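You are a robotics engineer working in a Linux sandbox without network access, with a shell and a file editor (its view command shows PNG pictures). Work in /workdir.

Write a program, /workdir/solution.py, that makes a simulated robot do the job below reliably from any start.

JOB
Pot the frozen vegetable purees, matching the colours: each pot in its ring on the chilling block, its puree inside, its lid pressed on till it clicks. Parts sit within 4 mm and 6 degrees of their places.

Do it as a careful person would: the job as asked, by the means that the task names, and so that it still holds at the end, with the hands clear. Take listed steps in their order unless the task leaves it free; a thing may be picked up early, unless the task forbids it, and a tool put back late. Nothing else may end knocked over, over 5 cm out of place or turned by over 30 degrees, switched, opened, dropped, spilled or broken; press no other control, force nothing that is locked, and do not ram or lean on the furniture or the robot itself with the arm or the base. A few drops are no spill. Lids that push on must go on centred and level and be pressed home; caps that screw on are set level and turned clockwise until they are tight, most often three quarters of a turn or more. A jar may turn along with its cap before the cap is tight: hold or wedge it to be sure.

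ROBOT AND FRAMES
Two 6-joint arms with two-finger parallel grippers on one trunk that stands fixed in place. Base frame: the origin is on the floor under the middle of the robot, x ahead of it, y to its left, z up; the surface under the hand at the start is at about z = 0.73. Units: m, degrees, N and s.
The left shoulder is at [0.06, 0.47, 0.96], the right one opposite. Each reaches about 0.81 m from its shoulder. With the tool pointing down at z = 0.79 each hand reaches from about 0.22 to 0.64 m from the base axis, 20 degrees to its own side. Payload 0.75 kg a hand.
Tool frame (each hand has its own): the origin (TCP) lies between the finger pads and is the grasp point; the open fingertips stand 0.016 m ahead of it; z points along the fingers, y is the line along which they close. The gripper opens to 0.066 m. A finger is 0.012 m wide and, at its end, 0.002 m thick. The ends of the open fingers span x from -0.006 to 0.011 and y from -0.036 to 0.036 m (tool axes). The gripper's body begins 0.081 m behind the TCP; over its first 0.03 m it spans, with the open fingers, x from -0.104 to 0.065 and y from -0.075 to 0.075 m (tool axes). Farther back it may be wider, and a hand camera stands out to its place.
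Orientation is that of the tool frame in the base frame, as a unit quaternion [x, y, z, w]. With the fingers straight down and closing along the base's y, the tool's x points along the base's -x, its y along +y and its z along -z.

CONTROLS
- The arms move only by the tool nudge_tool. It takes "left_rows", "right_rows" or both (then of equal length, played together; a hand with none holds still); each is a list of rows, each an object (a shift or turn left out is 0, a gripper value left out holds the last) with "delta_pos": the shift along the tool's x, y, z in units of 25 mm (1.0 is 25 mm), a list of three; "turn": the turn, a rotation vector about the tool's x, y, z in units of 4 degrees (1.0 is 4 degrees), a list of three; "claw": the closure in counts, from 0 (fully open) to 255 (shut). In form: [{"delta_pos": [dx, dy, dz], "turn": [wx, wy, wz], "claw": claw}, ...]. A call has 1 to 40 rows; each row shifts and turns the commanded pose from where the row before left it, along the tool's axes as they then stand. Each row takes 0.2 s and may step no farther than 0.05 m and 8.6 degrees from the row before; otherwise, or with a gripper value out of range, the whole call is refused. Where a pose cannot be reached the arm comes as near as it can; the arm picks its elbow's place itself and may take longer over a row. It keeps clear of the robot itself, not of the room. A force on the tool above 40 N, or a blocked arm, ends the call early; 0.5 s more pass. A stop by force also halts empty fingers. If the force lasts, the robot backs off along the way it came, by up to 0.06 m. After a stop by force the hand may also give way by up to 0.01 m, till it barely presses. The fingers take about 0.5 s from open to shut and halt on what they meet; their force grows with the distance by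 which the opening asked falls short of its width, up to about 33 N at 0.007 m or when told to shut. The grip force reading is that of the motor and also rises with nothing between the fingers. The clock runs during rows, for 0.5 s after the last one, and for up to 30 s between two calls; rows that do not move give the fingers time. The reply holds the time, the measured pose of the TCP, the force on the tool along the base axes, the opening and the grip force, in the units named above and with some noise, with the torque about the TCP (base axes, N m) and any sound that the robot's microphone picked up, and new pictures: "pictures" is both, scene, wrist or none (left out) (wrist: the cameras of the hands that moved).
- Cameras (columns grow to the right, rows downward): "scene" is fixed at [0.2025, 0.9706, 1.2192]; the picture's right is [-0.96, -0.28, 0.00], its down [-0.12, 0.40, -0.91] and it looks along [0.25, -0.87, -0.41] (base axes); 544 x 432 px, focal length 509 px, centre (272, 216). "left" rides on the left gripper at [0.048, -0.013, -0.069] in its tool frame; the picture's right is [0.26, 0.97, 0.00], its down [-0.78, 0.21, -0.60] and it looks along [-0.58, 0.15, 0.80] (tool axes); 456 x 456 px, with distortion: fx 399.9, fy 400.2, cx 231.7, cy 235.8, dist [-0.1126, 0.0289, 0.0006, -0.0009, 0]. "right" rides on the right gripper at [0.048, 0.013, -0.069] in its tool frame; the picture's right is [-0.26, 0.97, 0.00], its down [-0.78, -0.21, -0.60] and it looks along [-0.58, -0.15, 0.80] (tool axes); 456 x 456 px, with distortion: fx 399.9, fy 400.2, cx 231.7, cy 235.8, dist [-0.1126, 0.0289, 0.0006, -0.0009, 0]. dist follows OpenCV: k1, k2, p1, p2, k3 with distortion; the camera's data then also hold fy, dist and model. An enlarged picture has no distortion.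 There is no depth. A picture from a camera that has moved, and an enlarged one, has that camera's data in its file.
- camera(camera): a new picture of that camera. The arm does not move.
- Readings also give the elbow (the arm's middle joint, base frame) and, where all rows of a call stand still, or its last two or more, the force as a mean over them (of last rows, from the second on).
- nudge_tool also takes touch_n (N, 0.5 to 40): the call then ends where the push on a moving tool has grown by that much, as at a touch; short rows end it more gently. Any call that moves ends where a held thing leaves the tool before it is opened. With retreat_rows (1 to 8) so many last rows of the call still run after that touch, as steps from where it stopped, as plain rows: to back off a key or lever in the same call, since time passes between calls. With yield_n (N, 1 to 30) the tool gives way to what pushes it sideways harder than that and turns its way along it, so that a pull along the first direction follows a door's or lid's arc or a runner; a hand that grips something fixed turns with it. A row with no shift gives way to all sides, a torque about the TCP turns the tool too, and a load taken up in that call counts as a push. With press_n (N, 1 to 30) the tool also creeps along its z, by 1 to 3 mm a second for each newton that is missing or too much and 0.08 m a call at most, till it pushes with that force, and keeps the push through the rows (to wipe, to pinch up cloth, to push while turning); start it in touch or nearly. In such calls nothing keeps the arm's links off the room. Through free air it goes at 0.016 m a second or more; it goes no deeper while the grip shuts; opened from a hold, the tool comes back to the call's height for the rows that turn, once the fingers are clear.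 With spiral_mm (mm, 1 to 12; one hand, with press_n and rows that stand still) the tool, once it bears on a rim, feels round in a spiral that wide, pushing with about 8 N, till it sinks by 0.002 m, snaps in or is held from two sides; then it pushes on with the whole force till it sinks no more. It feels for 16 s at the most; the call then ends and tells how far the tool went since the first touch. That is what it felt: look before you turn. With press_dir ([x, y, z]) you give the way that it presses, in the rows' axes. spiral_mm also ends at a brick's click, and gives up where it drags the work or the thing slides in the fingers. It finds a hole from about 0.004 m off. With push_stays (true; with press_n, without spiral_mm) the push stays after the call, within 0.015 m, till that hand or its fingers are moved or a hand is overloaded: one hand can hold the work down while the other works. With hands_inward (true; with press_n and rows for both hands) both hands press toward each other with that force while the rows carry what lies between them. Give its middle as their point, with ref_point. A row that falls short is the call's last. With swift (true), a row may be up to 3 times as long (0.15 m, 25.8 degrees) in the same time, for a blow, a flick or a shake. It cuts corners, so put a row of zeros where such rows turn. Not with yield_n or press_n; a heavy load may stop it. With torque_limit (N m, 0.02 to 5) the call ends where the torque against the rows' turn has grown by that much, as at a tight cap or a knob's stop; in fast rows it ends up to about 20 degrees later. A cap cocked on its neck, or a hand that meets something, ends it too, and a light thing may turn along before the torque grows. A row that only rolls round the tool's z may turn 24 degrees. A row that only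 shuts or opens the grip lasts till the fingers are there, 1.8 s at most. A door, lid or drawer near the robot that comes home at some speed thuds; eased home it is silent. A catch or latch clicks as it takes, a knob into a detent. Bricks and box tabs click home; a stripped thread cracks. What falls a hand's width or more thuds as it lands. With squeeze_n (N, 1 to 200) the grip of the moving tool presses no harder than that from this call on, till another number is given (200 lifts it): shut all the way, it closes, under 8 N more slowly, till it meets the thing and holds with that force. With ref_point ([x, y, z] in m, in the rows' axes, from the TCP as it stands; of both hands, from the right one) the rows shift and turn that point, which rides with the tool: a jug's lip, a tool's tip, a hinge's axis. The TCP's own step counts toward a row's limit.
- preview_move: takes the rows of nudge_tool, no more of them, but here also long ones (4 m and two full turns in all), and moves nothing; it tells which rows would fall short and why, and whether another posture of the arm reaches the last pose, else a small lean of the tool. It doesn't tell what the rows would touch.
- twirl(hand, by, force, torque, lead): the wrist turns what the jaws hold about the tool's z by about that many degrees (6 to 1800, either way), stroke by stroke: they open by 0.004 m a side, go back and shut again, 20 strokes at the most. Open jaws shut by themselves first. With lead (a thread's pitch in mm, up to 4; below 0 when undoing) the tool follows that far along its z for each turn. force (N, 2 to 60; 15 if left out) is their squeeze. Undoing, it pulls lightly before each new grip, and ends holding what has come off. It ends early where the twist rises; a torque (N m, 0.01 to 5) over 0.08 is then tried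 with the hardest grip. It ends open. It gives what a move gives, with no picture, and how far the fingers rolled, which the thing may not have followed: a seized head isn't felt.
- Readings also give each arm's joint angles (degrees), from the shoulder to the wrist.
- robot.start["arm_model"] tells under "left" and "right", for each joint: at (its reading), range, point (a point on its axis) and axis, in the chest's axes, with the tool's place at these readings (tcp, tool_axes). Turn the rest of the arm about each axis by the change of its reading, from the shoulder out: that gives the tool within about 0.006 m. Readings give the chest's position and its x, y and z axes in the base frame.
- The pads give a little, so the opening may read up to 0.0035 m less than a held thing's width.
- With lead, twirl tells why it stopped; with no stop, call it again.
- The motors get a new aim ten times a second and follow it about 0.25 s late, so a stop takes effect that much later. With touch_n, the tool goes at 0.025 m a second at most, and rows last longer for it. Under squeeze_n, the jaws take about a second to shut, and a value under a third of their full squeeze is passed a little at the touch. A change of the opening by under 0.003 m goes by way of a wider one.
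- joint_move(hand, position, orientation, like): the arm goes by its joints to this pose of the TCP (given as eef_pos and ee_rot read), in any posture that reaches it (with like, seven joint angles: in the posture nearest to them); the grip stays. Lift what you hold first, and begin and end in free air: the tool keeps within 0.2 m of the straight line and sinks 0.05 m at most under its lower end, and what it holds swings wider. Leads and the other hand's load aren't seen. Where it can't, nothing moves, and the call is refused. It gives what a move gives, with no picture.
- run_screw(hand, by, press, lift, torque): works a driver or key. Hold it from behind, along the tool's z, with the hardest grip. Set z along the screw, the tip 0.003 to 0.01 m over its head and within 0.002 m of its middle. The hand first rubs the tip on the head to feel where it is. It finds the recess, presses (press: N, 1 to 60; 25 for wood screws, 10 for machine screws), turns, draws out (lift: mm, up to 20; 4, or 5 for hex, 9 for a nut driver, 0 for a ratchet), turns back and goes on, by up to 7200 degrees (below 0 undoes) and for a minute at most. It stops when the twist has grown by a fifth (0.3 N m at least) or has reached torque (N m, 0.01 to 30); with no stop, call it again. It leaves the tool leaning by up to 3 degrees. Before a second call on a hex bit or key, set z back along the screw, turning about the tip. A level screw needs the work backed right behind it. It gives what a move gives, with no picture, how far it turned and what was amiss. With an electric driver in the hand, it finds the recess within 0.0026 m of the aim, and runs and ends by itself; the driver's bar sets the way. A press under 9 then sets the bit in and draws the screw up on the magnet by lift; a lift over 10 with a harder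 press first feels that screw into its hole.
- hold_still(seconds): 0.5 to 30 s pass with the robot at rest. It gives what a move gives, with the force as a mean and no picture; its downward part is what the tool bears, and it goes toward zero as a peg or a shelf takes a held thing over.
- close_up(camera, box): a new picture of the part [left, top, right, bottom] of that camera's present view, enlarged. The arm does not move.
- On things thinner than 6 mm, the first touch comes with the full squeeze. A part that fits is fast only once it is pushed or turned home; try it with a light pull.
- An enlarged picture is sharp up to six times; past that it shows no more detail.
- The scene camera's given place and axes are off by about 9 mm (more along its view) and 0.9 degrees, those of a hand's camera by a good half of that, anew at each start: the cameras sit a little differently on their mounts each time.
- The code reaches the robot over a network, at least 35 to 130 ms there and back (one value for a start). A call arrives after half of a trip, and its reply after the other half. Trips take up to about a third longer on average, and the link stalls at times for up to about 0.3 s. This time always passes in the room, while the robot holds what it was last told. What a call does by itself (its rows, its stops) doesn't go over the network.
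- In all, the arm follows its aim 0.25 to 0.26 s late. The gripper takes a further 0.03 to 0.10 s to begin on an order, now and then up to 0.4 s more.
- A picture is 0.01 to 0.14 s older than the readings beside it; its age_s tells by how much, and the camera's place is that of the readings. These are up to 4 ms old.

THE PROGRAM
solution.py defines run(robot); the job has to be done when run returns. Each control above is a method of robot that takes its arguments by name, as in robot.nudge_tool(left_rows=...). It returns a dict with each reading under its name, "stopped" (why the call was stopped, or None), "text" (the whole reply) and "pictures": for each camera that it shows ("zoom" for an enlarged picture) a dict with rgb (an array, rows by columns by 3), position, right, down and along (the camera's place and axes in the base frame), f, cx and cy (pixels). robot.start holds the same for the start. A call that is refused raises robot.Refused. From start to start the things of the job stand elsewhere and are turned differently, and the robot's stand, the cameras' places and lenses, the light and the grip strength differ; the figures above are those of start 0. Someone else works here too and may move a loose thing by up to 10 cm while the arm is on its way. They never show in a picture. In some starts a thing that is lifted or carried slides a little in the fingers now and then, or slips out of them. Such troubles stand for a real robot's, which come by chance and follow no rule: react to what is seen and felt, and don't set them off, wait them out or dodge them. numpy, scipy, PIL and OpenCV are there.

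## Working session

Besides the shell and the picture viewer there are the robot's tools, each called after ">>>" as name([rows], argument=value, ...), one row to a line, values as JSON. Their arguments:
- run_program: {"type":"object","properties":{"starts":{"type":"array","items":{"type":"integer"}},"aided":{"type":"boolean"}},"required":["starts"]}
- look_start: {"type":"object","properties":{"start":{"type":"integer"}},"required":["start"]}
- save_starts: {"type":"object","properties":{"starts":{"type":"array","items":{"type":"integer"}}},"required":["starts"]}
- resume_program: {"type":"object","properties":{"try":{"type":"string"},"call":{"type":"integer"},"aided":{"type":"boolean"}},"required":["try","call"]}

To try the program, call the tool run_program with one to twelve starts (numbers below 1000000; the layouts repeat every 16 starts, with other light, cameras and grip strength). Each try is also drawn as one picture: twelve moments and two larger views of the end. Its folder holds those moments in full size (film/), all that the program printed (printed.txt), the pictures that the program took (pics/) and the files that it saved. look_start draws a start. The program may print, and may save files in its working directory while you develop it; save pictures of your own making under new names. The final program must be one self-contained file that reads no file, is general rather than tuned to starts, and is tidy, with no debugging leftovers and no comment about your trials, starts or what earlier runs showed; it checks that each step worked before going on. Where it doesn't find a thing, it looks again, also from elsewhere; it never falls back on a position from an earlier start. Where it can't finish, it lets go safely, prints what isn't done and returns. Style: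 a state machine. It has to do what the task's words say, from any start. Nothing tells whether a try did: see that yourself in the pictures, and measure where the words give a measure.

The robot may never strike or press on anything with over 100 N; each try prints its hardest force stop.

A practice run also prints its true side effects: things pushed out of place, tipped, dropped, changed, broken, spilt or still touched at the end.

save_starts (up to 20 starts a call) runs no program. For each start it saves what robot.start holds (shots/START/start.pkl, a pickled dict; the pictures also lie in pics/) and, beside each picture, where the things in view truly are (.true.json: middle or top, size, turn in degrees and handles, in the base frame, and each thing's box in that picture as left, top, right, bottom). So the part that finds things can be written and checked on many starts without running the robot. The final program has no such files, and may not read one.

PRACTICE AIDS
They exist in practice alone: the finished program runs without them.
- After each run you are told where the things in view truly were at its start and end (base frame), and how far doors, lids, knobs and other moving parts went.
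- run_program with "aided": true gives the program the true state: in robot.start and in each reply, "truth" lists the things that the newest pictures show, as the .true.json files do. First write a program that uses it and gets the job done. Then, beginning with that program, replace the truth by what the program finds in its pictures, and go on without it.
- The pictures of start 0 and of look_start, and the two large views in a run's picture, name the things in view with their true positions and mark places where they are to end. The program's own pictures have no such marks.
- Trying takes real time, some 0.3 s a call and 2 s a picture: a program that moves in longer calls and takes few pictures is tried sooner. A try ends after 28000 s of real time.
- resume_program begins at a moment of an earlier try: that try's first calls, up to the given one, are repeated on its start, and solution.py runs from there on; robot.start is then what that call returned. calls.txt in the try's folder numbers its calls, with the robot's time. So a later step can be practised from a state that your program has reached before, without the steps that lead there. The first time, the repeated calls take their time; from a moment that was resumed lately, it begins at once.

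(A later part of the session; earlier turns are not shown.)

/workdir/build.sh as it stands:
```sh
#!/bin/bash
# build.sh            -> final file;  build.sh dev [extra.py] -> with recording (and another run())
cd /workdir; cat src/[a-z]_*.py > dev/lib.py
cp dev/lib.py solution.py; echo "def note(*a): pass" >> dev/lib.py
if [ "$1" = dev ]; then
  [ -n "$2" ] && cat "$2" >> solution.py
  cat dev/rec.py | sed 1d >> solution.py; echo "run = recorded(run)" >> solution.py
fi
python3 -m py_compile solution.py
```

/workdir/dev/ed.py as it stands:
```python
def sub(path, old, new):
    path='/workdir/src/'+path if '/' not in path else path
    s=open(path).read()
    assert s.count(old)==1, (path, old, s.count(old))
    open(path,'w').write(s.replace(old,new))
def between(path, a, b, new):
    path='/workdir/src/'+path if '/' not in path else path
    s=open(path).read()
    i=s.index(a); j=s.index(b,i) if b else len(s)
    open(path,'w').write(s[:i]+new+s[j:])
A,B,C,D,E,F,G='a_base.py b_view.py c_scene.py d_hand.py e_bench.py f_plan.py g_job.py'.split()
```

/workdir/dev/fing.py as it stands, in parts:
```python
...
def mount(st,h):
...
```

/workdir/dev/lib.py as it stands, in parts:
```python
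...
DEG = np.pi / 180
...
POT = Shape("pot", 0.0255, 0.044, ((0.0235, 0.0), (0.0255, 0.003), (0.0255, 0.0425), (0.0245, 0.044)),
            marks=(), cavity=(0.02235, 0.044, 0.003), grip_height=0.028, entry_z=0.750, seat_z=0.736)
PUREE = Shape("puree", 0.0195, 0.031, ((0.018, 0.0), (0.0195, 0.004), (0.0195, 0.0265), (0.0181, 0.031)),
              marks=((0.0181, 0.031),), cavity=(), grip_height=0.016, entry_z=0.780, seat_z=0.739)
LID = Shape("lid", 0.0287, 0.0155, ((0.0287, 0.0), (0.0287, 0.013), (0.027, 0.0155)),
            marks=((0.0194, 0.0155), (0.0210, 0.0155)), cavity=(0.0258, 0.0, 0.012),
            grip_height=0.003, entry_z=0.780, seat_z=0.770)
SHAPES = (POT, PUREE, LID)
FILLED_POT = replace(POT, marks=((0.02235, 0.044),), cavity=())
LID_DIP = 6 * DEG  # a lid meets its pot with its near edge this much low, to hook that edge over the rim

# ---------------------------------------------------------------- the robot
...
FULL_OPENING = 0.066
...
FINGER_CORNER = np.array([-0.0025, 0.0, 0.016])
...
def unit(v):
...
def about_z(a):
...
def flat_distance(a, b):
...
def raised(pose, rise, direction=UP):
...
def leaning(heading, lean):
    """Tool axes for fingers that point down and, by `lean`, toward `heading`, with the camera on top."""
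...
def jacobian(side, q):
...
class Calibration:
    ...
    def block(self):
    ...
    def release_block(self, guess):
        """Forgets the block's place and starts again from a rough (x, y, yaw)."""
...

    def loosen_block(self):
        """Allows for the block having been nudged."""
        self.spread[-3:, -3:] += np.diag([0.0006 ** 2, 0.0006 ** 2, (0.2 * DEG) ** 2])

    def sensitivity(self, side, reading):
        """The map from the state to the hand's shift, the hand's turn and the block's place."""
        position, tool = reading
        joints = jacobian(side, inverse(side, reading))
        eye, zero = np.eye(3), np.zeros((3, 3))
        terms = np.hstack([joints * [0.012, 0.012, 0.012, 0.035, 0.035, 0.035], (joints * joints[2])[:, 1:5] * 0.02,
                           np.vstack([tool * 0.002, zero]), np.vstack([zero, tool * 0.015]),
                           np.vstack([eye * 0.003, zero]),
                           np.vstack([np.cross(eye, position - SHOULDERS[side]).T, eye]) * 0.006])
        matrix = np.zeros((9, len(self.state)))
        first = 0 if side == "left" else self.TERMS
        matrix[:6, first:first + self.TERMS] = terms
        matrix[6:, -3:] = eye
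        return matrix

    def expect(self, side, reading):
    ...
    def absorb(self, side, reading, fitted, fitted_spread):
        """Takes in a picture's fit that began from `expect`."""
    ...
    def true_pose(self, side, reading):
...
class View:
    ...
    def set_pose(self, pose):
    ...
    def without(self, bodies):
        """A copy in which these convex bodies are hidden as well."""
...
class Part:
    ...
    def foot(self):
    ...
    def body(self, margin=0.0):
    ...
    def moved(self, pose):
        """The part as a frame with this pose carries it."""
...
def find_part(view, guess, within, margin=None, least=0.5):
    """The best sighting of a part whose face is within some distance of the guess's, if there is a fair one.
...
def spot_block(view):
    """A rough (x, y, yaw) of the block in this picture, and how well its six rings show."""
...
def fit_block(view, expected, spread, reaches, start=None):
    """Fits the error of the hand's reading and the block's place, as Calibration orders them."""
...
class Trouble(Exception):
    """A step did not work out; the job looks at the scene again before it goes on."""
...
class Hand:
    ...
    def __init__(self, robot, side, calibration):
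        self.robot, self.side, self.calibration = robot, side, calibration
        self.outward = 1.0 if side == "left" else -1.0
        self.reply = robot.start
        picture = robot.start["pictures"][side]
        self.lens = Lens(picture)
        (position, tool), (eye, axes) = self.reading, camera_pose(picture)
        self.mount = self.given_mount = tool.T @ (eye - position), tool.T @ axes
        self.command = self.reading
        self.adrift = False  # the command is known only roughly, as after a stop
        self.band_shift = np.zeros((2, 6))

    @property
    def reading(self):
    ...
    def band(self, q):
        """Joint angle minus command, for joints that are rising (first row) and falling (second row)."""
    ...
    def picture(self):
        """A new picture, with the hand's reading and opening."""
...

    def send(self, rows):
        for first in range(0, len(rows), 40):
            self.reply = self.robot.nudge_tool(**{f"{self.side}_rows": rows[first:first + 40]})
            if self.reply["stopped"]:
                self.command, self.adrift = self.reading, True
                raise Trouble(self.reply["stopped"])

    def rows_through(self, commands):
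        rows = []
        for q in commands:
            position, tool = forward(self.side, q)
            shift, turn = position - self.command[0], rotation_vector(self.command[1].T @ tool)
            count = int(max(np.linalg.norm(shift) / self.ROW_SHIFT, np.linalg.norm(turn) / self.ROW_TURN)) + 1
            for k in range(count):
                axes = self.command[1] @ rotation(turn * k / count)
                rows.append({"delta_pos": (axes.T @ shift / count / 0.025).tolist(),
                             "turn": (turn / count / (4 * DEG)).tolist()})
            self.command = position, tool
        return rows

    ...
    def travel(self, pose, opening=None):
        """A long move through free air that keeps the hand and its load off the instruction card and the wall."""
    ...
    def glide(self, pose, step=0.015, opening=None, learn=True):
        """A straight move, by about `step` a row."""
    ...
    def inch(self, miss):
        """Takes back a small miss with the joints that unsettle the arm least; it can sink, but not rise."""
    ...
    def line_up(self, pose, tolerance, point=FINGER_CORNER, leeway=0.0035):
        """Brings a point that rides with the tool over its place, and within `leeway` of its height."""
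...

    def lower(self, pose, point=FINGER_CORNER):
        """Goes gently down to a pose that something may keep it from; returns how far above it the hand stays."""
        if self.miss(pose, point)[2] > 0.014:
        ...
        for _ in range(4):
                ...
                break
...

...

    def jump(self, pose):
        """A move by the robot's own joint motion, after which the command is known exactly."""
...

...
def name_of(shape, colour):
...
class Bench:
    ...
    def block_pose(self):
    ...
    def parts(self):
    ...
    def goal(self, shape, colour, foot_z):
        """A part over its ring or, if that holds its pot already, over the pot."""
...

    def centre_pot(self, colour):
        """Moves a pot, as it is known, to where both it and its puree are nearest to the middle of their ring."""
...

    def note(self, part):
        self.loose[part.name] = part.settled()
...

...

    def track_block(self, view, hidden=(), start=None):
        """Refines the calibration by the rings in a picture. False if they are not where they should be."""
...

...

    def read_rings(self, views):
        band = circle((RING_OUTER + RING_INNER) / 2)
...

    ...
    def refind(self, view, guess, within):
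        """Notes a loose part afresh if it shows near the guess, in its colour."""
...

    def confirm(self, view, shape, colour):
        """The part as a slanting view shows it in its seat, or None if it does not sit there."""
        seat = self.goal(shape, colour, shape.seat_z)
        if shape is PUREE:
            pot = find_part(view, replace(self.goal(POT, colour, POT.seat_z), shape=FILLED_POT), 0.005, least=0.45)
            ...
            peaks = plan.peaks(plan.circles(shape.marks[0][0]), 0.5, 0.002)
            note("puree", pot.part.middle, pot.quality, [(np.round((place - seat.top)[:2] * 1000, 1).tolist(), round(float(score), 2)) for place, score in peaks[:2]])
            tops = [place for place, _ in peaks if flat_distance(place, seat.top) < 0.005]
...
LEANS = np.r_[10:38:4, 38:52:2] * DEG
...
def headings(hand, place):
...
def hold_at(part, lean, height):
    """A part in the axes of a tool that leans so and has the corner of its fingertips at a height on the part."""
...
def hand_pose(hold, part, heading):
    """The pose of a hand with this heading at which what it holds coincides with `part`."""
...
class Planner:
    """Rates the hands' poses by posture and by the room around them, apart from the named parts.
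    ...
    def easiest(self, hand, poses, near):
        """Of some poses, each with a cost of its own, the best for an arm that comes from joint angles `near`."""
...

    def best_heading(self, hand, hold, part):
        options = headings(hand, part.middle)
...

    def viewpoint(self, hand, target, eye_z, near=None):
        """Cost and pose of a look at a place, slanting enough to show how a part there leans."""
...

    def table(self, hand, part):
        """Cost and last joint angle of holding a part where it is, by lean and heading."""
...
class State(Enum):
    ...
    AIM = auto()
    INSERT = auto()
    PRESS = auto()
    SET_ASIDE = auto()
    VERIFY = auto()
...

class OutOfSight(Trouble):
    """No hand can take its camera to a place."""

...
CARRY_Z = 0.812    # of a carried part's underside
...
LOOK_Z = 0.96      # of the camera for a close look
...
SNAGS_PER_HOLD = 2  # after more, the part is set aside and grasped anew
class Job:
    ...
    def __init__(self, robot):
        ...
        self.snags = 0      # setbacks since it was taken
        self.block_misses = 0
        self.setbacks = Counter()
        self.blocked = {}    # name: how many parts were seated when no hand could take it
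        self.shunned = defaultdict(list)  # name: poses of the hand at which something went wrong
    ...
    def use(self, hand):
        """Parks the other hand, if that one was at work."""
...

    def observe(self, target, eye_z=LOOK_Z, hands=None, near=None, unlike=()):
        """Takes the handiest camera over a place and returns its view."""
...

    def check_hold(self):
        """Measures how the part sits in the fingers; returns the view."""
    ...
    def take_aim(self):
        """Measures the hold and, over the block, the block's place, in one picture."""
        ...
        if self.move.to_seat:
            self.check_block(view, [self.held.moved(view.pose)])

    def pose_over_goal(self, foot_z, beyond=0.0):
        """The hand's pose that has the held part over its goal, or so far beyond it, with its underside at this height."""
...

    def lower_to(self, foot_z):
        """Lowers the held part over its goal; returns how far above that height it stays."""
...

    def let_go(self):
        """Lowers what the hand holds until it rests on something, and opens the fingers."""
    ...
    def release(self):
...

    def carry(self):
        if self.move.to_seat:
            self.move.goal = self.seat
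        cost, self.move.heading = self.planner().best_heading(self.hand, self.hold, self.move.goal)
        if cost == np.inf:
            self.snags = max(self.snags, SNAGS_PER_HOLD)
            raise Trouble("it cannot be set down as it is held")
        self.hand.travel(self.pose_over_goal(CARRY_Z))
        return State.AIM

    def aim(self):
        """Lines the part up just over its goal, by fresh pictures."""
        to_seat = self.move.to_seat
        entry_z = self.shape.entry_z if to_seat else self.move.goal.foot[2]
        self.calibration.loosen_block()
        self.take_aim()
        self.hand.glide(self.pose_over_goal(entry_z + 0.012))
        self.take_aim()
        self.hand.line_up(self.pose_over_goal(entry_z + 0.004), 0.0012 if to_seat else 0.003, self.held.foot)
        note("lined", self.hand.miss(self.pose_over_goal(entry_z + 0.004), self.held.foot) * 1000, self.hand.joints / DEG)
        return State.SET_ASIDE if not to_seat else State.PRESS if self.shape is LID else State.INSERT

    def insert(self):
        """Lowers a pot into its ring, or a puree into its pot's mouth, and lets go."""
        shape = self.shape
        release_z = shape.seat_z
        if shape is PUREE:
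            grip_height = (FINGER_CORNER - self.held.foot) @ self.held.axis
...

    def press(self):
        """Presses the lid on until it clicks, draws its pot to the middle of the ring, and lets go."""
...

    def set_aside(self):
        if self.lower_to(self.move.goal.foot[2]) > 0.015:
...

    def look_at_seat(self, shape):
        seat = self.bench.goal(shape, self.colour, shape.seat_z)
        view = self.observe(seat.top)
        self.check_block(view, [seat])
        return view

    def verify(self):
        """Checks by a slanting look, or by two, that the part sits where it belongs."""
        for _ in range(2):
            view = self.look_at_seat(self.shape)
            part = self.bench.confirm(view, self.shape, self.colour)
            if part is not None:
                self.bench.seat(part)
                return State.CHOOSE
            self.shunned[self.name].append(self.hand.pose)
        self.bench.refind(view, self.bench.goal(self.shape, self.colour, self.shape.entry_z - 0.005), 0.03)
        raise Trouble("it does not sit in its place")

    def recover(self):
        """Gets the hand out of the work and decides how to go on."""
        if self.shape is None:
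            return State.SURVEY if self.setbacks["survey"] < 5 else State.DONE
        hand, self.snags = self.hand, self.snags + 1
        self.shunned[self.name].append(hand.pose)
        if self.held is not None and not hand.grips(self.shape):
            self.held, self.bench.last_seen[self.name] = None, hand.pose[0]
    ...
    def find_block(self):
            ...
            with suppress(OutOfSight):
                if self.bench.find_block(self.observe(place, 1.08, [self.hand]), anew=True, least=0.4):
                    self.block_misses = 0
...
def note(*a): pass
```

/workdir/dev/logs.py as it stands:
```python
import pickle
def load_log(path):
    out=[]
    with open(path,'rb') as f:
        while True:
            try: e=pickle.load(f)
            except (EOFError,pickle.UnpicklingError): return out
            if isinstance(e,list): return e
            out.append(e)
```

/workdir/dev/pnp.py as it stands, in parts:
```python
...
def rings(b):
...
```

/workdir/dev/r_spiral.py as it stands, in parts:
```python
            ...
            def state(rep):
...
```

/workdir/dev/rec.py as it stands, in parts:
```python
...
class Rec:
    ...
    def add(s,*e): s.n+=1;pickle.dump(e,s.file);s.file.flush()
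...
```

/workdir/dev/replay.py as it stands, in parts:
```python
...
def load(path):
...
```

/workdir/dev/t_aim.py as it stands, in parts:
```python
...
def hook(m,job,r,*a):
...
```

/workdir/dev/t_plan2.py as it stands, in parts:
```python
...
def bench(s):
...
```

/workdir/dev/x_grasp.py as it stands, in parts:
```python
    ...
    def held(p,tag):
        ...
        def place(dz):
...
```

```bash
cd /workdir && python3 dev/r_trials.py 020 "(t['run']=='43' and 690<t['n']<720) or (t['run']=='47' and 685<t['n']<705) or (t['run']=='38' and 680<t['n']<700)" | tail -n +7 | cut -c1-130; grep -n '' runs/020_start43/notes.txt | awk -F'[][]' '$2>=695 && $2<=735' | cut -c1-150;  grep -n '' runs/020_start47/notes.txt | awk -F'[][]' '$2>=690 && $2<=710' | cut -c1-150
```

```text
38 689 pur 8 inch e52 lean 36 turn 53 ok True piv 0 0.0 True
    start   [-3.2 -0.5  6.0] [ nan  nan  nan  nan  0.0] [ 0.0  0.0] [-3.7 -1.8  1.5]
    down    [-2.9  0.9 -1.3] [ nan  nan  nan  nan  0.0] [ 0.0  0.0] [-8.3 -5.3  1.8]
    in      [ 1.0 -0.3 -3.5] [ nan  nan  nan  nan  3.0] [ 0.0  0.0] [-7.6 -5.3  4.3]
    in      [ 0.4 -0.4 -8.5] [ nan  nan  nan  nan  0.0] [ 0.0  0.0] [-6.8 -4.3  3.4]
    push16  [ 5.5 -5.7 -13.6] [ nan  nan  nan  nan  0.0] [-0.0 -1.0] [-14.1 -10.1 16.9]
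    push26  [12.3 -11.1 -14.6] [ nan  nan  nan  nan  1.0] [ 4.7 -6.2] [-14.4 -12.4 27.1]
    ease    [13.5 -11.8 -14.3] [ nan  nan  nan  nan  2.0] [ 5.7 -7.2] [-5.9 -6.1 16.8]
    aim     [13.0 -10.6 -14.9] [ nan  nan  nan  nan  2.0] [ 5.7 -7.2] [-5.9 -6.1 16.8]
    centre  [ 8.5 -6.8 -14.6] [ nan  nan  nan  nan  2.0] [ 5.7 -7.2] [ 0.0  3.2  9.8]
    centre  [ 4.1 -4.2 -15.0] [ nan  nan  nan  nan  1.0] [ 2.8 -5.1] [ 5.2  6.9  8.7]
    centre  [ 1.5 -2.3 -15.3] [ nan  nan  nan  nan  1.0] [ 0.8 -4.0] [ 5.9  6.9  8.8]
    centre  [ 0.5 -1.4 -15.3] [ nan  nan  nan  nan  1.0] [-0.1 -3.0] [ 0.6  3.6  8.9]
    end     [0 0 0] [ nan  nan  nan  nan  0.0] [-0.1 -3.0] [ 0.0  0.0  0.0]
43 692 whi 8 sweep e57 lean 30 turn 93 ok False piv 0  
    start   [-2.8 -0.6  7.8] [ nan  nan  nan  nan  0.0] [ 0.0  0.0] [-2.8 -1.8  1.4]
    sweep   [-1.7 -1.4 -2.4] [ nan  nan  nan  nan  1.0] [ 0.0  0.0] [ 1.1 -0.8  5.2]
    up      [ 3.1  0.5 35.4] [ nan  nan  nan  nan  0.0] [ 0.0  0.0] [-4.7 -3.4  0.7]
43 705 whi 5 inch e59 lean 29 turn 93 ok True piv 0 1.0 True
    start   [-2.4  0.5  5.1] [ nan  nan  nan  nan  0.0] [ 0.0  0.0] [-2.7 -1.9  1.1]
    down    [-2.6 -0.8 -0.7] [ nan  nan  nan  nan  0.0] [ 0.0  0.0] [ 0.5  0.7  2.1]
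    in      [-1.5 -1.9 -1.1] [ nan  nan  nan  nan  2.0] [ 0.0  0.0] [ 0.7 -2.5  6.1]
    in      [-1.4 -1.9 -1.4] [ nan  nan  nan  nan  2.0] [ 0.0  0.0] [ 0.2 -3.3  8.1]
    in      [-0.8 -1.3 -2.3] [ nan  nan  nan  nan  2.0] [ 0.0  0.0] [-3.4 -5.7  9.2]
    in      [-0.2 -0.5 -5.1] [ nan  nan  nan  nan  1.0] [ 0.0  0.0] [-4.4 -7.0 11.2]
    push16  [ 1.7  0.2 -20.1] [ nan  nan  nan  nan  0.0] [ 0.0  0.0] [ 5.6  4.9 12.5]
    push26  [ 1.8  5.4 -31.9] [ nan  nan  nan  nan  5.0] [-0.3  2.2] [10.5 10.3 29.9]
    ease    [ 2.0  5.3 -31.9] [ nan  nan  nan  nan  5.0] [-0.3  2.2] [ 7.4  9.1 18.8]
    aim     [ 2.3  7.7 -35.3] [ nan  nan  nan  nan  5.0] [-0.3  2.2] [ 7.4  9.1 18.8]
    centre  [ 2.1  7.5 -35.3] [ nan  nan  nan  nan  5.0] [-0.3  2.2] [ 3.8  2.7 25.1]
    centre  [ 2.2  7.0 -35.7] [ nan  nan  nan  nan  6.0] [-0.3  2.2] [-0.6 -2.8 27.8]
    centre  [ 2.1  6.0 -35.9] [ nan  nan  nan  nan  6.0] [-0.3  2.2] [-3.5 -7.1 30.7]
    centre  [ 2.1  4.5 -36.3] [ nan  nan  nan  nan  6.0] [-0.3  2.2] [-7.2 -10.9 34.1]
    end     [0 0 0] [ nan  nan  nan  nan  0.0] [-0.9 13.9] [ 0.0  0.0  0.0]
47 693 whi 0 inch e73 lean 25 turn 42 ok True piv 0 1.0 True
    start   [-0.2 -0.1  5.2] [ nan  nan  nan  nan  0.0] [ 0.0  0.0] [ 0.7  0.4  1.8]
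    in      [-1.1 -0.0 -0.3] [ nan  nan  nan  nan  0.0] [ 0.0  0.0] [-1.9 -2.2  1.0]
    in      [-0.1 -0.7 -4.6] [ nan  nan  nan  nan  0.0] [ 0.0  0.0] [-1.3 -1.5  2.2]
    push16  [ 1.1  0.3 -10.4] [ nan  nan  nan  nan  1.0] [ 0.0  0.0] [ 1.8  0.4 16.6]
    push26  [-0.8 -2.0 -21.9] [ nan  nan  nan  nan  0.0] [ 0.0  0.0] [ 7.7  6.6 26.8]
    ease    [-0.9 -2.1 -21.8] [ nan  nan  nan  nan  0.0] [ 0.0  0.0] [ 4.7  3.8 19.2]
    end     [0 0 0] [ nan  nan  nan  nan 14.0] [-4.0  7.6] [ 0.0  0.0  0.0]
336:[695]   hold [ 0.059  0.039 -0.026] 0.05 0.90
337:[697]   hold [-0.097 -0.039  0.022] 0.19 0.89
338:[697]   block 0.06 1.00 0.08
339:[699]   hold [ 0.059  0.039 -0.018] 0.09 0.93
340:[699]   block 0.08 1.00 0.29
341:[700]   steps 1
342:[709]   hold [-2.2 -3.8  1.8] 0.06 0.45
343:[718] plan yellow lid [ 0.738 -0.374  0.739] [-0.1 -0.2  5.6] tilt 0.00 right 2.87 lean 34.00 20.08 True
344:[720]   hover [-0.993 -0.782  0.316] 0.85
345:[722]   steps 2
346:[723]   down [ 0.247 -0.634  0.269] [  6.7  63.2  51.6  10.4  35.3 158. ]
347:[726]   hold [-0.77   0.04   0.388] 0.26 0.95
348:[728]   hold [-0.2 -0.3  1.5] 0.82 0.91
349:[730]   hold [-0.139 -0.088  0.163] 0.47 0.92
350:[731]   steps 1
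333:[690]   hold [ 0.019 -0.044  0.001] 0.31 0.76
334:[690]   block 0.09 1.00 0.13
335:[691]   steps 1
336:[702] plan yellow lid [ 0.6   -0.048  0.738] [-0.8 -0.4  4.6] tilt 0.00 right 4.87 lean 30.00 50.03 True
337:[704]   hover [-0.8 -0.2  1.8] 0.98
338:[705]   steps 1
339:[707]   down [0.3 1.2 2.1] [ 34.8  65.9  44.   13.5  42.3 158.1]
340:[710]   hold [-0.946 -0.525  0.886] 0.39 0.77
```

```bash
cd /workdir && cat > /tmp/a.py <<'EOF'
import sys;sys.argv=['x','020'];sys.path.insert(0,'/workdir/dev')
from r_trials import *
from logs import load_log
for run in sorted({t['run'] for t in T}):
    log=load_log(f'/workdir/runs/020_start{run}/log.pkl')
    for t in T:
        if t['run']==run and 'share' in t:
            S=t['steps'];p=[s for s in S if s[0]=='push16'][0];side=t['side']
            r0,r1=log[t['n']][2],log[t['n']+1][2]
            print(run,t['n'],t['colour'][:3],side[0],'l%2.0f t%4.0f sh%.1f'%(t['lean'],t['turn'],t['share']),'z %.1f'%p[1][2],'f %.1f'%p[3][2],'open',r0[side+'_opening'],r1[side+'_opening'],'grip',r0[side+'_grasp_force'],r1[side+'_grasp_force'],'dt %.1f'%(r1['time']-r0['time']),r1.get('heard'),r1['stopped'])
EOF
python3 /tmp/a.py
```

```text
36 461 red r l20 t  16 sh1.0 z -13.3 f 16.3 open 0.0559 0.0559 grip 33.2 33.1 dt 3.7 snap None
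36 542 gre r l25 t   8 sh0.0 z -12.1 f 16.9 open 0.0559 0.056 grip 29.3 29.7 dt 3.6 snap None
37 461 red r l21 t  12 sh0.5 z -12.4 f 16.8 open 0.057 0.0566 grip 33.5 32.6 dt 3.6 snap None
37 534 gre r l34 t  32 sh0.0 z -18.6 f 16.1 open 0.057 0.0566 grip 33.1 31.6 dt 3.6 snap None
37 613 ora l l21 t -12 sh1.0 z -12.7 f 16.1 open 0.056 0.056 grip 32.2 31.7 dt 3.5 snap None
37 679 pur r l25 t  43 sh0.5 z -14.4 f 18.8 open 0.0557 0.0557 grip 32.0 32.3 dt 3.6 snap None
37 746 whi r l25 t  16 sh0.0 z -12.5 f 15.6 open 0.056 0.0557 grip 31.7 31.2 dt 3.5 snap None
37 873 yel l l26 t -12 sh0.0 z -12.8 f 16.3 open 0.0557 0.0557 grip 33.0 32.9 dt 3.6 snap None
38 432 red r l41 t  23 sh0.5 z -15.2 f 18.5 open 0.0567 0.0567 grip 33.1 32.1 dt 3.5 snap None
38 503 gre r l23 t -16 sh0.0 z -13.5 f 16.2 open 0.0564 0.0559 grip 31.9 31.8 dt 3.5 snap None
38 689 pur r l36 t  53 sh0.0 z -13.6 f 16.9 open 0.0559 0.0559 grip 29.8 29.4 dt 3.6 None None
38 790 whi r l13 t  53 sh1.0 z -12.7 f 16.9 open 0.057 0.057 grip 33.2 33.6 dt 3.5 snap None
38 861 yel r l32 t  33 sh0.5 z -12.6 f 18.4 open 0.057 0.057 grip 32.7 32.8 dt 3.5 snap None
39 448 red r l22 t  32 sh1.0 z -12.9 f 16.8 open 0.057 0.0568 grip 31.2 31.0 dt 3.6 snap None
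39 537 gre l l32 t -32 sh1.0 z -13.8 f 17.7 open 0.0558 0.0558 grip 30.9 31.6 dt 3.6 snap None
39 662 ora l l27 t -53 sh1.0 z -12.3 f 17.3 open 0.0565 0.0563 grip 30.6 30.4 dt 3.6 snap None
39 741 pur l l23 t -16 sh0.5 z -12.7 f 17.1 open 0.057 0.0568 grip 31.0 29.9 dt 3.6 snap None
39 841 whi r l 8 t  16 sh0.0 z -11.7 f 17.6 open 0.057 0.057 grip 30.9 31.8 dt 3.5 snap None
39 923 yel l l31 t -53 sh0.0 z -14.7 f 17.9 open 0.0565 0.0562 grip 30.6 29.2 dt 3.6 snap None
40 424 red l l15 t-103 sh0.5 z -13.8 f 17.2 open 0.0562 0.056 grip 28.7 27.4 dt 3.6 snap None
40 496 gre r l37 t  43 sh0.5 z -14.0 f 19.6 open 0.056 0.056 grip 29.8 29.5 dt 3.6 snap None
40 569 ora r l 8 t  52 sh0.0 z -14.0 f 17.5 open 0.056 0.0559 grip 28.7 28.4 dt 3.6 snap None
40 661 pur l l16 t -43 sh1.0 z -12.7 f 18.5 open 0.056 0.056 grip 28.7 28.7 dt 3.6 snap None
40 757 whi r l39 t  53 sh0.0 z -14.0 f 16.7 open 0.0558 0.0558 grip 29.1 29.6 dt 3.6 snap None
40 812 yel r l15 t -16 sh0.5 z -14.4 f 17.8 open 0.0568 0.0562 grip 29.7 28.1 dt 3.6 snap None
41 462 red r l27 t   8 sh0.0 z -11.7 f 15.4 open 0.0567 0.0567 grip 32.6 32.0 dt 3.5 snap None
41 553 gre l l38 t  22 sh0.5 z -11.7 f 16.0 open 0.057 0.057 grip 32.2 32.2 dt 3.6 snap None
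41 640 ora l l25 t  -8 sh0.5 z -12.5 f 17.2 open 0.0567 0.0567 grip 33.0 32.4 dt 3.5 snap None
41 726 pur r l22 t  43 sh0.0 z -12.4 f 17.1 open 0.057 0.057 grip 33.2 33.2 dt 3.5 snap None
41 791 whi r l24 t  16 sh1.0 z -12.3 f 17.3 open 0.057 0.057 grip 33.0 33.1 dt 3.5 snap None
41 863 yel r l48 t   8 sh1.0 z -11.6 f 16.6 open 0.0555 0.0555 grip 32.1 31.9 dt 3.6 snap None
42 429 red r l11 t  16 sh0.5 z -12.4 f 17.5 open 0.056 0.056 grip 22.3 22.0 dt 3.7 snap None
42 493 gre r l23 t   8 sh1.0 z -12.9 f 14.9 open 0.0569 0.0565 grip 22.6 22.0 dt 3.6 snap None
42 576 ora l l 7 t -22 sh0.0 z -13.6 f 16.3 open 0.0567 0.0562 grip 22.1 21.5 dt 3.6 snap None
42 634 pur r l 3 t  22 sh0.0 z -12.0 f 16.9 open 0.0563 0.0562 grip 22.2 22.2 dt 3.6 snap None
42 698 whi r l16 t  16 sh0.5 z -13.0 f 17.1 open 0.056 0.056 grip 23.1 22.5 dt 3.6 snap None
42 761 yel r l34 t   8 sh0.5 z -12.4 f 17.7 open 0.056 0.056 grip 22.6 22.6 dt 3.6 snap None
43 410 red r l28 t  42 sh0.5 z -14.9 f 17.2 open 0.0566 0.0564 grip 18.8 18.7 dt 3.6 snap None
43 483 gre r l14 t  33 sh1.0 z -13.2 f 15.2 open 0.056 0.056 grip 19.5 19.6 dt 3.5 snap None
43 545 ora r l18 t  16 sh0.5 z -14.1 f 17.0 open 0.056 0.056 grip 19.7 19.2 dt 3.6 snap None
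43 617 pur r l21 t  52 sh1.0 z -21.0 f 16.0 open 0.0572 0.0559 grip 20.0 17.5 dt 3.5 snap None
43 705 whi r l29 t  93 sh1.0 z -20.1 f 12.5 open 0.0566 0.0566 grip 19.9 19.9 dt 3.6 None None
44 431 red r l21 t  16 sh0.0 z -13.7 f 14.9 open 0.0559 0.0559 grip 32.6 32.3 dt 3.7 snap None
44 537 gre r l40 t  33 sh0.0 z -13.5 f 16.1 open 0.0571 0.0571 grip 33.0 33.0 dt 3.8 snap None
44 642 ora l l39 t -53 sh1.0 z -15.0 f 17.6 open 0.0566 0.0564 grip 32.7 32.4 dt 3.7 snap None
44 699 pur r l19 t  42 sh0.5 z -11.9 f 14.9 open 0.057 0.057 grip 32.7 32.9 dt 3.7 snap None
44 822 whi r l40 t  32 sh1.0 z -12.5 f 17.2 open 0.0563 0.0563 grip 32.3 32.3 dt 3.6 snap None
44 880 yel r l43 t   8 sh1.0 z -15.1 f 13.9 open 0.0568 0.0564 grip 33.4 32.0 dt 3.7 snap None
45 439 red l l30 t -53 sh1.0 z -14.7 f 14.8 open 0.057 0.0572 grip 23.2 23.0 dt 3.6 snap None
45 502 gre r l 7 t  22 sh1.0 z -15.3 f 16.0 open 0.0568 0.0566 grip 22.9 22.2 dt 3.6 snap None
45 596 ora r l18 t -82 sh0.0 z -12.5 f 17.0 open 0.056 0.056 grip 22.9 23.0 dt 3.6 snap None
45 659 pur r l15 t  16 sh0.0 z -16.2 f 14.1 open 0.057 0.0568 grip 23.1 22.4 dt 3.6 snap None
45 713 whi r l23 t  43 sh1.0 z -13.7 f 17.8 open 0.056 0.056 grip 23.3 23.0 dt 3.6 snap None
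45 773 yel r l 6 t 102 sh0.0 z -13.1 f 16.6 open 0.056 0.056 grip 20.9 20.9 dt 3.6 snap None
46 423 red r l27 t  12 sh1.0 z -13.6 f 17.6 open 0.0563 0.0561 grip 22.0 22.1 dt 3.6 snap None
46 493 gre r l30 t   8 sh0.5 z -12.8 f 17.2 open 0.0568 0.0568 grip 23.2 22.9 dt 3.5 snap None
46 571 ora l l25 t  -8 sh0.5 z -12.1 f 19.0 open 0.0561 0.056 grip 22.8 21.6 dt 3.6 snap None
46 637 pur r l28 t -33 sh0.0 z -11.8 f 17.9 open 0.0566 0.0564 grip 22.5 22.3 dt 3.6 snap None
46 693 whi r l20 t  16 sh0.0 z -13.9 f 16.6 open 0.0561 0.056 grip 22.1 21.9 dt 3.6 snap None
46 775 yel l l18 t -16 sh0.0 z -12.0 f 16.8 open 0.0559 0.0559 grip 23.3 22.9 dt 3.5 snap None
47 393 red r l40 t  84 sh1.0 z -14.0 f 18.3 open 0.0558 0.0558 grip 32.2 32.7 dt 3.6 snap None
47 450 gre r l17 t  83 sh0.0 z -13.2 f 18.1 open 0.0562 0.0558 grip 32.2 31.7 dt 3.6 snap None
47 539 ora r l17 t  53 sh0.5 z -12.8 f 18.1 open 0.0558 0.0558 grip 32.8 32.8 dt 3.6 snap None
47 635 pur r l19 t  22 sh0.5 z -12.2 f 19.2 open 0.0572 0.0572 grip 33.5 32.4 dt 3.6 snap None
47 693 whi r l25 t  42 sh1.0 z -10.4 f 16.6 open 0.0562 0.0562 grip 32.6 32.6 dt 3.5 None None
47 873 yel r l15 t  22 sh0.5 z -13.0 f 17.3 open 0.0569 0.0569 grip 33.1 33.4 dt 3.6 snap None
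```

```bash
cd /workdir && cp -r src src_020 && cat > /tmp/e.py <<'EOF'
import sys; sys.path.insert(0,'/workdir/dev')
from ed import *
sub(A,'''LID_DIP = 6 * DEG  # a lid meets its pot with its near edge this much low, to hook that edge over the rim
''','''RIM_Z = POT.seat_z + POT.height
LID_DIP, LID_SHORT = 8 * DEG, 0.004  # a lid comes down with its near edge low and short of the pot, to hook it on
''')
sub(A,"grip_height=0.003, entry_z=0.780, seat_z=0.770)","grip_height=0.003, entry_z=0.783, seat_z=0.769)")
between(A,'    def loosen_block(','    def sensitivity(','''    def loosen_block(self, shift):
        """Allows for the block having been nudged by about this much."""
        self.spread[-3:, -3:] += np.diag([shift, shift, shift / 0.17]) ** 2

''')
between(D,'    def lower(','    def jump(','''    def lower(self, pose, point=FINGER_CORNER, tries=4, step=0.014):
        """Goes gently down to a pose that something may keep it from; returns how far above it the hand stays."""
        if self.miss(pose, point)[2] > 0.016:
            self.glide(raised(pose, 0.002), 0.008, learn=False)
        for _ in range(tries):
            miss = self.miss(pose, point)
            if miss[2] < 0.0025 and np.linalg.norm(miss[:2]) < 0.0035:
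                break
            self.inch(np.r_[miss[:2], min(miss[2], step)])
        return self.miss(pose, point)[2]

    def push(self, force):
        """Presses down for three seconds. The soft arm would slide outward, so the press is aimed the way it gives."""
        levers = jacobian(self.side, self.joints)[:3]
        way = unit(levers @ (self.COMPLIANCE * levers[2]))
        self.nudge([{}] * 15, press_n=force, press_dir=(-way @ self.pose[1]).tolist())
        self.command, self.adrift = self.reading, True

    def ease_off(self):
        """Stops leaning on whatever the hand touches."""
        q = self.joints
        self.send(self.rows_through([q - self.band(q).mean(axis=0)]) + [{}])

''')
between(D,'    def send(','    def rows_through(','''    def nudge(self, rows, **options):
        self.reply = self.robot.nudge_tool(**{f"{self.side}_rows": rows}, **options)
        self.clicks += "snap" in str(self.reply.get("heard"))
        if self.reply["stopped"]:
            self.command, self.adrift = self.reading, True
            raise Trouble(self.reply["stopped"])

    def send(self, rows):
        for first in range(0, len(rows), 40):
            self.nudge(rows[first:first + 40])

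''')
sub(D,'''        self.band_shift = np.zeros((2, 6))
''','''        self.band_shift = np.zeros((2, 6))
        self.clicks = 0      # heard during its moves
''')
between(E,'    def track_block(','    def read_rings(','''    def track_block(self, view, start=None, least=0.6):
        """Refines the calibration by the rings in a picture. False if they are not where they should be."""
        bare = view.without(part.body(0.002) for part in self.parts())
        expected, spread = self.calibration.expect(view.side, view.reading)
        if start is None:
            fit = fit_block(bare, expected, spread, (8, 5, 3, 2, 2))
        else:
            fit = fit_block(bare, expected, spread, (12, 10, 8, 5, 3, 2, 2), np.r_[expected[:6], start])
        if fit.seen["rings"] < 0.06:
            return start is None
        surprise = (fit.values - expected) @ np.linalg.solve(spread, fit.values - expected)
        note("  block", fit.seen["rings"], fit.support["rings"], surprise, (fit.values - expected)[6:] * 1000)
        if fit.support["rings"] < least or surprise > 150:
            return False
        self.calibration.absorb(view.side, view.reading, fit.values, fit.spread)
        view.set_pose(self.calibration.true_pose(view.side, view.reading))
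        return True

    def find_block(self, view, anew, least=0.6):
        """Looks for the block anywhere in a picture. False if it does not show well."""
        guess, score = spot_block(view)
        if score < least:
            return False
        yaw = self.calibration.block[2]
        guess[2] = yaw + (guess[2] - yaw + np.pi / 2) % np.pi - np.pi / 2
        known = self.calibration.state.copy(), self.calibration.spread.copy()
        if anew:
            self.calibration.release_block(guess)
        found = self.track_block(view, guess, 0.75 if anew else 0.6)
        if not found:
            self.calibration.state, self.calibration.spread = known
        return found

''')
between(F,'    def viewpoint(','    def table(','''    def viewpoint(self, hand, target, eye_z, near=None, laden=False):
        """Cost and pose of a look at a place, past what the hand holds, slanting enough to show how a part leans."""
        poses = []
        for lean, heading in product((42, 34, 26), headings(hand, target)):
            tool = leaning(heading, lean * DEG)
            ray = tool @ hand.mount[1] @ ([0.33 * hand.outward, -0.38, 1.0] if laden else [0.0, -0.2, 1.0])
            poses.append(((target + ray * (eye_z - target[2]) / ray[2] - tool @ hand.mount[0], tool), (42 - lean) / 6))
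        return self.easiest_pose(hand, poses, hand.joints if near is None else near)

    def pressing(self, hand, lid):
        """Cost and pose of the fingertips on the middle of a lid."""
        poses = [(hand_pose(hold_at(lid, lean, LID.height), lid, heading), ((lean - 26 * DEG) / (14 * DEG)) ** 2)
                 for lean, heading in product(LEANS[::2], headings(hand, lid.middle))]
        return self.easiest_pose(hand, poses, hand.joints)

''')
sub(F,'''    def best_heading(''','''    def easiest_pose(self, hand, poses, near):
        cost, k = self.easiest(hand, poses, near)
        return cost, poses[k][0]

    def best_heading(''')
sub(G,'''    INSERT = auto()
''','''    INSERT = auto()
    HOOK = auto()
''')
sub(G,'''        self.block_misses = 0
        self.setbacks = Counter()
''','''        self.clicked = set()  # names of lids
        self.block_misses = 0
        self.setbacks = Counter()
''')
between(G,'    def observe(','    def check_hold(','''    def take_handiest(self, option, hands):
        """Sets the hand to work whose option, a cost and a pose, is best; returns that pose."""
        cost, pose, hand = min(((*option(hand), hand) for hand in hands), key=lambda o: o[0] + 3 * (o[2] is not self.hand))
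        if cost == np.inf:
            raise OutOfReach("no hand can get there")
        self.use(hand)
        return pose

    def look(self):
        """A view in which what the hand holds counts as being in the way."""
        view = self.hand.look()
        return view.without([self.held.moved(view.pose).body(0.002)]) if self.held else view

    def observe(self, target, eye_z=LOOK_Z, hands=None, near=None, unlike=()):
        """Takes the handiest camera over a place and returns its view."""
        planner, laden = Planner(self.bench, shunned=[*self.shunned[self.name], *unlike]), self.held is not None
        pose = self.take_handiest(lambda hand: planner.viewpoint(hand, target, eye_z, near, laden),
                                  [self.hand] if laden else hands or self.hands)
        self.hand.travel(pose, None if laden else FULL_OPENING)
        return self.look()

    def check_block(self, view, *hidden):
        found = self.bench.track_block(view.without(part.body(0.002) for part in hidden))
        view.set_pose(self.calibration.true_pose(view.side, view.reading))
        self.block_misses = 0 if found else self.block_misses + 1
        if not found:
            raise Trouble("the block is not where it was")

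''')
sub(G,'''class OutOfSight(Trouble):
    """No hand can take its camera to a place."""''','''class OutOfReach(Trouble):
    """No hand can get to where it is wanted."""''')
s=open('/workdir/src/g_job.py').read().replace('OutOfSight','OutOfReach');open('/workdir/src/g_job.py','w').write(s)
sub(G,"self.check_block(view, [self.held.moved(view.pose)])","self.check_block(view, self.held.moved(view.pose))")
between(G,'    def lower_to(','    def let_go(','''    def lower_to(self, foot_z, beyond=0.0, **limits):
        """Lowers the held part over its goal; returns how far above that height it stays."""
        short = self.hand.lower(self.pose_over_goal(foot_z, beyond), self.held.foot, **limits)
        note("lower", self.hand.miss(self.pose_over_goal(foot_z, beyond), self.held.foot) @ about_z(self.move.heading) * 1000, self.hand.reply[f"{self.hand.side}_force"])
        return short

''')
between(G,'    def carry(','    def insert(','''    def carry(self):
        """Takes the part over its goal; after a snag, by way of a fresh look at its seat."""
        if self.move.to_seat:
            if self.snags:
                self.look_at_seat(self.shape)
            self.move.goal = self.seat
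        cost, self.move.heading = self.planner().best_heading(self.hand, self.hold, self.move.goal)
        if cost == np.inf:
            self.snags = max(self.snags, SNAGS_PER_HOLD)
            raise Trouble("it cannot be set down as it is held")
        self.hand.travel(self.pose_over_goal(CARRY_Z))
        return State.AIM

    def aim(self):
        """Lines the part up just over its goal, by fresh pictures."""
        to_seat = self.move.to_seat
        entry_z = self.shape.entry_z if to_seat else self.move.goal.foot[2]
        beyond = -LID_SHORT if to_seat and self.shape is LID else 0.0
        self.calibration.loosen_block(0.0006)
        self.take_aim()
        self.hand.glide(self.pose_over_goal(entry_z + 0.012, beyond))
        self.take_aim()
        self.hand.line_up(self.pose_over_goal(entry_z + 0.004, beyond), 0.0012 if to_seat else 0.003, self.held.foot)
        note("lined", self.hand.miss(self.pose_over_goal(entry_z + 0.004, beyond), self.held.foot) * 1000, self.hand.joints / DEG)
        return State.SET_ASIDE if not to_seat else State.HOOK if self.shape is LID else State.INSERT

''')
between(G,'    def press(','    def set_aside(','''    def hook(self):
        """Hooks a lid's low edge over the rim, slips it on, draws the pot to the middle of its ring, and lets go."""
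        hand, clicks = self.hand, self.hand.clicks
        self.calibration.loosen_block(0.001)
        self.lower_to(RIM_Z - 0.004, -LID_SHORT, tries=2)
        if self.lower_to(RIM_Z - 0.008, 0.0007, tries=6, step=0.006) > 0.004:
            raise Trouble("it does not slip over the rim")
        self.check_hold()
        self.bench.centre_pot(self.colour)
        for _ in range(5):
            miss = hand.miss(self.pose_over_goal(RIM_Z), self.held.foot) * [1, 1, 0]
            note("  centre", miss * 1000)
            if np.linalg.norm(miss) < 0.0008:
                break
            hand.inch(miss)
        hand.ease_off()
        if hand.clicks > clicks:
            self.clicked.add(self.name)
        self.release()
        return State.VERIFY

    def press(self):
        """Presses a lid that sits level on its pot with the shut fingertips, until it clicks."""
        planner = self.planner()
        pose = self.take_handiest(lambda hand: planner.pressing(hand, self.origin), self.hands)
        hand, clicks = self.hand, self.hand.clicks
        hand.travel(raised(pose, 0.03), opening=0.0)
        hand.line_up(raised(pose, 0.005), 0.002)
        hand.lower(raised(pose, -0.001), tries=2)
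        self.calibration.loosen_block(0.002)
        for force in (17, 27):
            note("  touch", hand.miss(pose) * 1000)
            hand.push(force)
            note("pushed", hand.clicks - clicks, hand.miss(pose) * 1000, hand.reply[f"{hand.side}_force"], hand.joints / DEG)
            if hand.clicks > clicks:
                self.clicked.add(self.name)
                hand.glide(raised(hand.pose, 0.06))
                return State.VERIFY
        raise Trouble("it did not click")

''')
between(G,'    def look_at_seat(','    def recover(','''    def look_at_seat(self, shape):
        """Looks at a seat, and measures the block and any open pot there."""
        seat = self.bench.goal(shape, self.colour, shape.seat_z)
        view = self.observe(seat.top)
        self.check_block(view, seat)
        if self.held and shape is not POT and not self.bench.measure_pot(view, self.colour):
            raise Trouble("its pot does not show")
        return view

    def verify(self):
        """Checks by a slanting look, or by two, that the part sits where it belongs."""
        for _ in range(2):
            view = self.look_at_seat(self.shape)
            self.origin = self.bench.confirm(view, self.shape, self.colour)
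            if self.origin is None:
                self.shunned[self.name].append(self.hand.pose)
            elif self.shape is LID and self.name not in self.clicked:
                return State.PRESS
            else:
                self.bench.seat(self.origin)
                return State.CHOOSE
        self.bench.refind(view, self.bench.goal(self.shape, self.colour, self.shape.entry_z - 0.005), 0.03)
        raise Trouble("it does not sit in its place")

''')
sub(G,"self.observe(place, 1.08, [self.hand])","self.observe(place, 1.08)")
between(E,'    def confirm(','            seat = self.goal(shape, colour, shape.seat_z)\n            plan','''    def measure_pot(self, view, colour):
        """Notes afresh where an open pot stands in its ring, with any puree. False if it does not show there."""
        known = self.goal(POT, colour, POT.seat_z)
        sighting = find_part(view, replace(known, shape=FILLED_POT), 0.005, least=0.45)
        if sighting is not None:
            note("  pot", (sighting.part.middle - known.middle) * 1000, sighting.quality)
            self.shift_pot(colour, (sighting.part.middle - known.middle) @ self.block_pose[1])
        return sighting is not None

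    def confirm(self, view, shape, colour):
        """The part as a slanting view shows it in its seat, or None if it does not sit there."""
        seat = self.goal(shape, colour, shape.seat_z)
        if shape is PUREE:
            if not self.measure_pot(view, colour):
                return None
''')
sub(E,'note("puree", pot.part.middle, pot.quality, [','note("puree", [')
between(E,'    def centre_pot(','    def note(','''    def shift_pot(self, colour, shift):
        """Moves a pot as it is known, and its puree with it."""
        for name in {name_of(POT, colour), name_of(PUREE, colour)} & set(self.seated):
            self.seated[name].middle = self.seated[name].middle + shift * [1, 1, 0]

    def centre_pot(self, colour):
        """Moves a pot, as it is known, to where both it and its puree are nearest to the middle of their ring."""
        pot, puree = (self.seated[name_of(shape, colour)] for shape in (POT, PUREE))
        self.shift_pot(colour, self.rings[colour] - 0.6 * pot.middle - 0.4 * puree.middle)

''')
EOF
python3 /tmp/e.py && ./build.sh dev && python3 dev/check.py dev/lib.py; sed -n '/def confirm/,/^$/p' src/e_bench.py; python3 -c "
import pickle
for r in ('020_start43','020_start47'): print(sorted(pickle.load(open('/workdir/snaps/%s.pkl'%r,'rb'))))"; grep -n "plan red lid" runs/020_start43/notes.txt
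```

```text
undefined set()
unused ['survey', 'choose', 'search', 'approach', 'grasp', 'carry', 'aim', 'insert', 'hook', 'press', 'set_aside', 'verify', 'recover', 'inspect']
unknown attrs {'Refused', 'camera', 'joint_move', 'nudge_tool'}
    def confirm(self, view, shape, colour):
        """The part as a slanting view shows it in its seat, or None if it does not sit there."""
        seat = self.goal(shape, colour, shape.seat_z)
        if shape is PUREE:
            if not self.measure_pot(view, colour):
                return None
            seat = self.goal(shape, colour, shape.seat_z)
            plan = Plan(view, seat.top[2], seat.top, 0.035)
            peaks = plan.peaks(plan.circles(shape.marks[0][0]), 0.5, 0.002)
            note("puree", [(np.round((place - seat.top)[:2] * 1000, 1).tolist(), round(float(score), 2)) for place, score in peaks[:2]])
            tops = [place for place, _ in peaks if flat_distance(place, seat.top) < 0.005]
            return replace(seat, middle=seat.middle + tops[0] - seat.top) if tops else None
        sighting = find_part(view, seat, 0.008, margin=8)
        if sighting is None:
            return None
        part = sighting.part
        note("confirm", part.name, (part.middle - seat.middle) * 1000, part.tilt / DEG, sighting.quality)
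        seated = flat_distance(part.middle, seat.middle) < 0.004 and abs(part.middle[2] - seat.middle[2]) < 0.005
        return part if seated and part.tilt < 6 * DEG else None
[43, 72, 95, 117, 139, 162, 175, 199, 220, 243, 274, 297, 321, 347, 419, 492, 554, 626, 715, 870, 874, 884]
[43, 70, 100, 122, 150, 156, 176, 198, 219, 243, 264, 286, 310, 334, 402, 459, 548, 644, 699, 827, 829, 882]
195:[352] plan red lid [ 0.487 -0.176  0.748] [ 2.6 -0.9  4.3] tilt 0.00 right 2.17 lean 30.00 76.58 True
```

```bash
cd /workdir && python3 - <<'EOF'
import sys; sys.path.insert(0,'/workdir/dev')
from ed import *
sub(E,"seated = flat_distance(part.middle, seat.middle) < 0.004 and","seated = flat_distance(part.middle, seat.middle) < 0.0045 and")
EOF
./build.sh dev; sed -n '345,348p' runs/020_start43/calls.txt
```

```text
345 587.2 s nudge_tool
346 589.1 s nudge_tool
347 589.2 s camera
348 599.0 s nudge_tool
```

>>> resume_program(try="020_start43", call=346, aided=true)

```text
start 43: the program ran to its end; ended at 1163 s after 367 calls; force stops 0; side effects: none; picture: runs/021_start43/film.png
truly, at the start (base frame, m): chilling block middle [0.382, 0.018, 0.74], turned -1.0 degrees; orange freezer pot middle [0.369, 0.184, 0.757], turned 38.0 degrees; frozen carrot puree middle [0.362, -0.125, 0.745], turned 0.0 degrees; green freezer pot middle [0.424, 0.466, 0.757], turned -5.0 degrees; frozen pea puree middle [0.331, -0.3, 0.745], turned -94.0 degrees; red freezer pot middle [0.559, 0.436, 0.761], turned -98.0 degrees; frozen tomato puree middle [0.474, 0.3, 0.754], turned 145.0 degrees; yellow freezer pot middle [0.616, 0.014, 0.752], turned 164.0 degrees; frozen pumpkin puree middle [0.561, 0.101, 0.745], turned -107.0 degrees; white freezer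 pot middle [0.715, 0.521, 0.752], turned 6.0 degrees; frozen potato puree middle [0.479, -0.317, 0.754], turned 85.0 degrees; purple freezer pot middle [0.6, 0.353, 0.761], turned -93.0 degrees; frozen beetroot puree middle [0.317, 0.4, 0.745], turned 95.0 degrees; orange pot lid middle [0.612, -0.244, 0.747], turned 69.0 degrees; green pot lid middle [0.305, -0.377, 0.738], turned 65.0 degrees; red pot lid middle [0.48, -0.177, 0.747], turned 117.0 degrees
truly, at the end (base frame, m): chilling block middle [0.382, 0.018, 0.74], turned -1.0 degrees; orange freezer pot middle [0.301, 0.061, 0.758], turned 4.0 degrees; frozen carrot puree middle [0.301, 0.061, 0.755], turned 10.0 degrees; green freezer pot middle [0.382, 0.062, 0.758], turned -67.0 degrees; red freezer pot middle [0.465, 0.057, 0.758], turned -139.0 degrees; yellow freezer pot middle [0.3, -0.02, 0.758], turned 141.0 degrees; frozen pumpkin puree middle [0.301, -0.021, 0.755], turned -165.0 degrees; white freezer pot middle [0.38, -0.025, 0.758], turned -53.0 degrees; frozen potato puree middle [0.379, -0.025, 0.755], turned 107.0 degrees; purple freezer pot middle [0.462, -0.027, 0.758], turned -133.0 degrees; frozen beetroot puree middle [0.461, -0.024, 0.755], turned 98.0 degrees; green pot lid middle [0.382, 0.062, 0.776], turned 54.0 degrees; red pot lid middle [0.465, 0.057, 0.776], turned 94.0 degrees; yellow pot lid middle [0.3, -0.02, 0.776], turned 38.0 degrees; white pot lid middle [0.38, -0.025, 0.776], turned 116.0 degrees; purple pot lid middle [0.462, -0.027, 0.776], turned -81.0 degrees
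[367] !!! All six pots are filled and their lids have clicked. | real 590 s, cpu 25 s, calls 367
```

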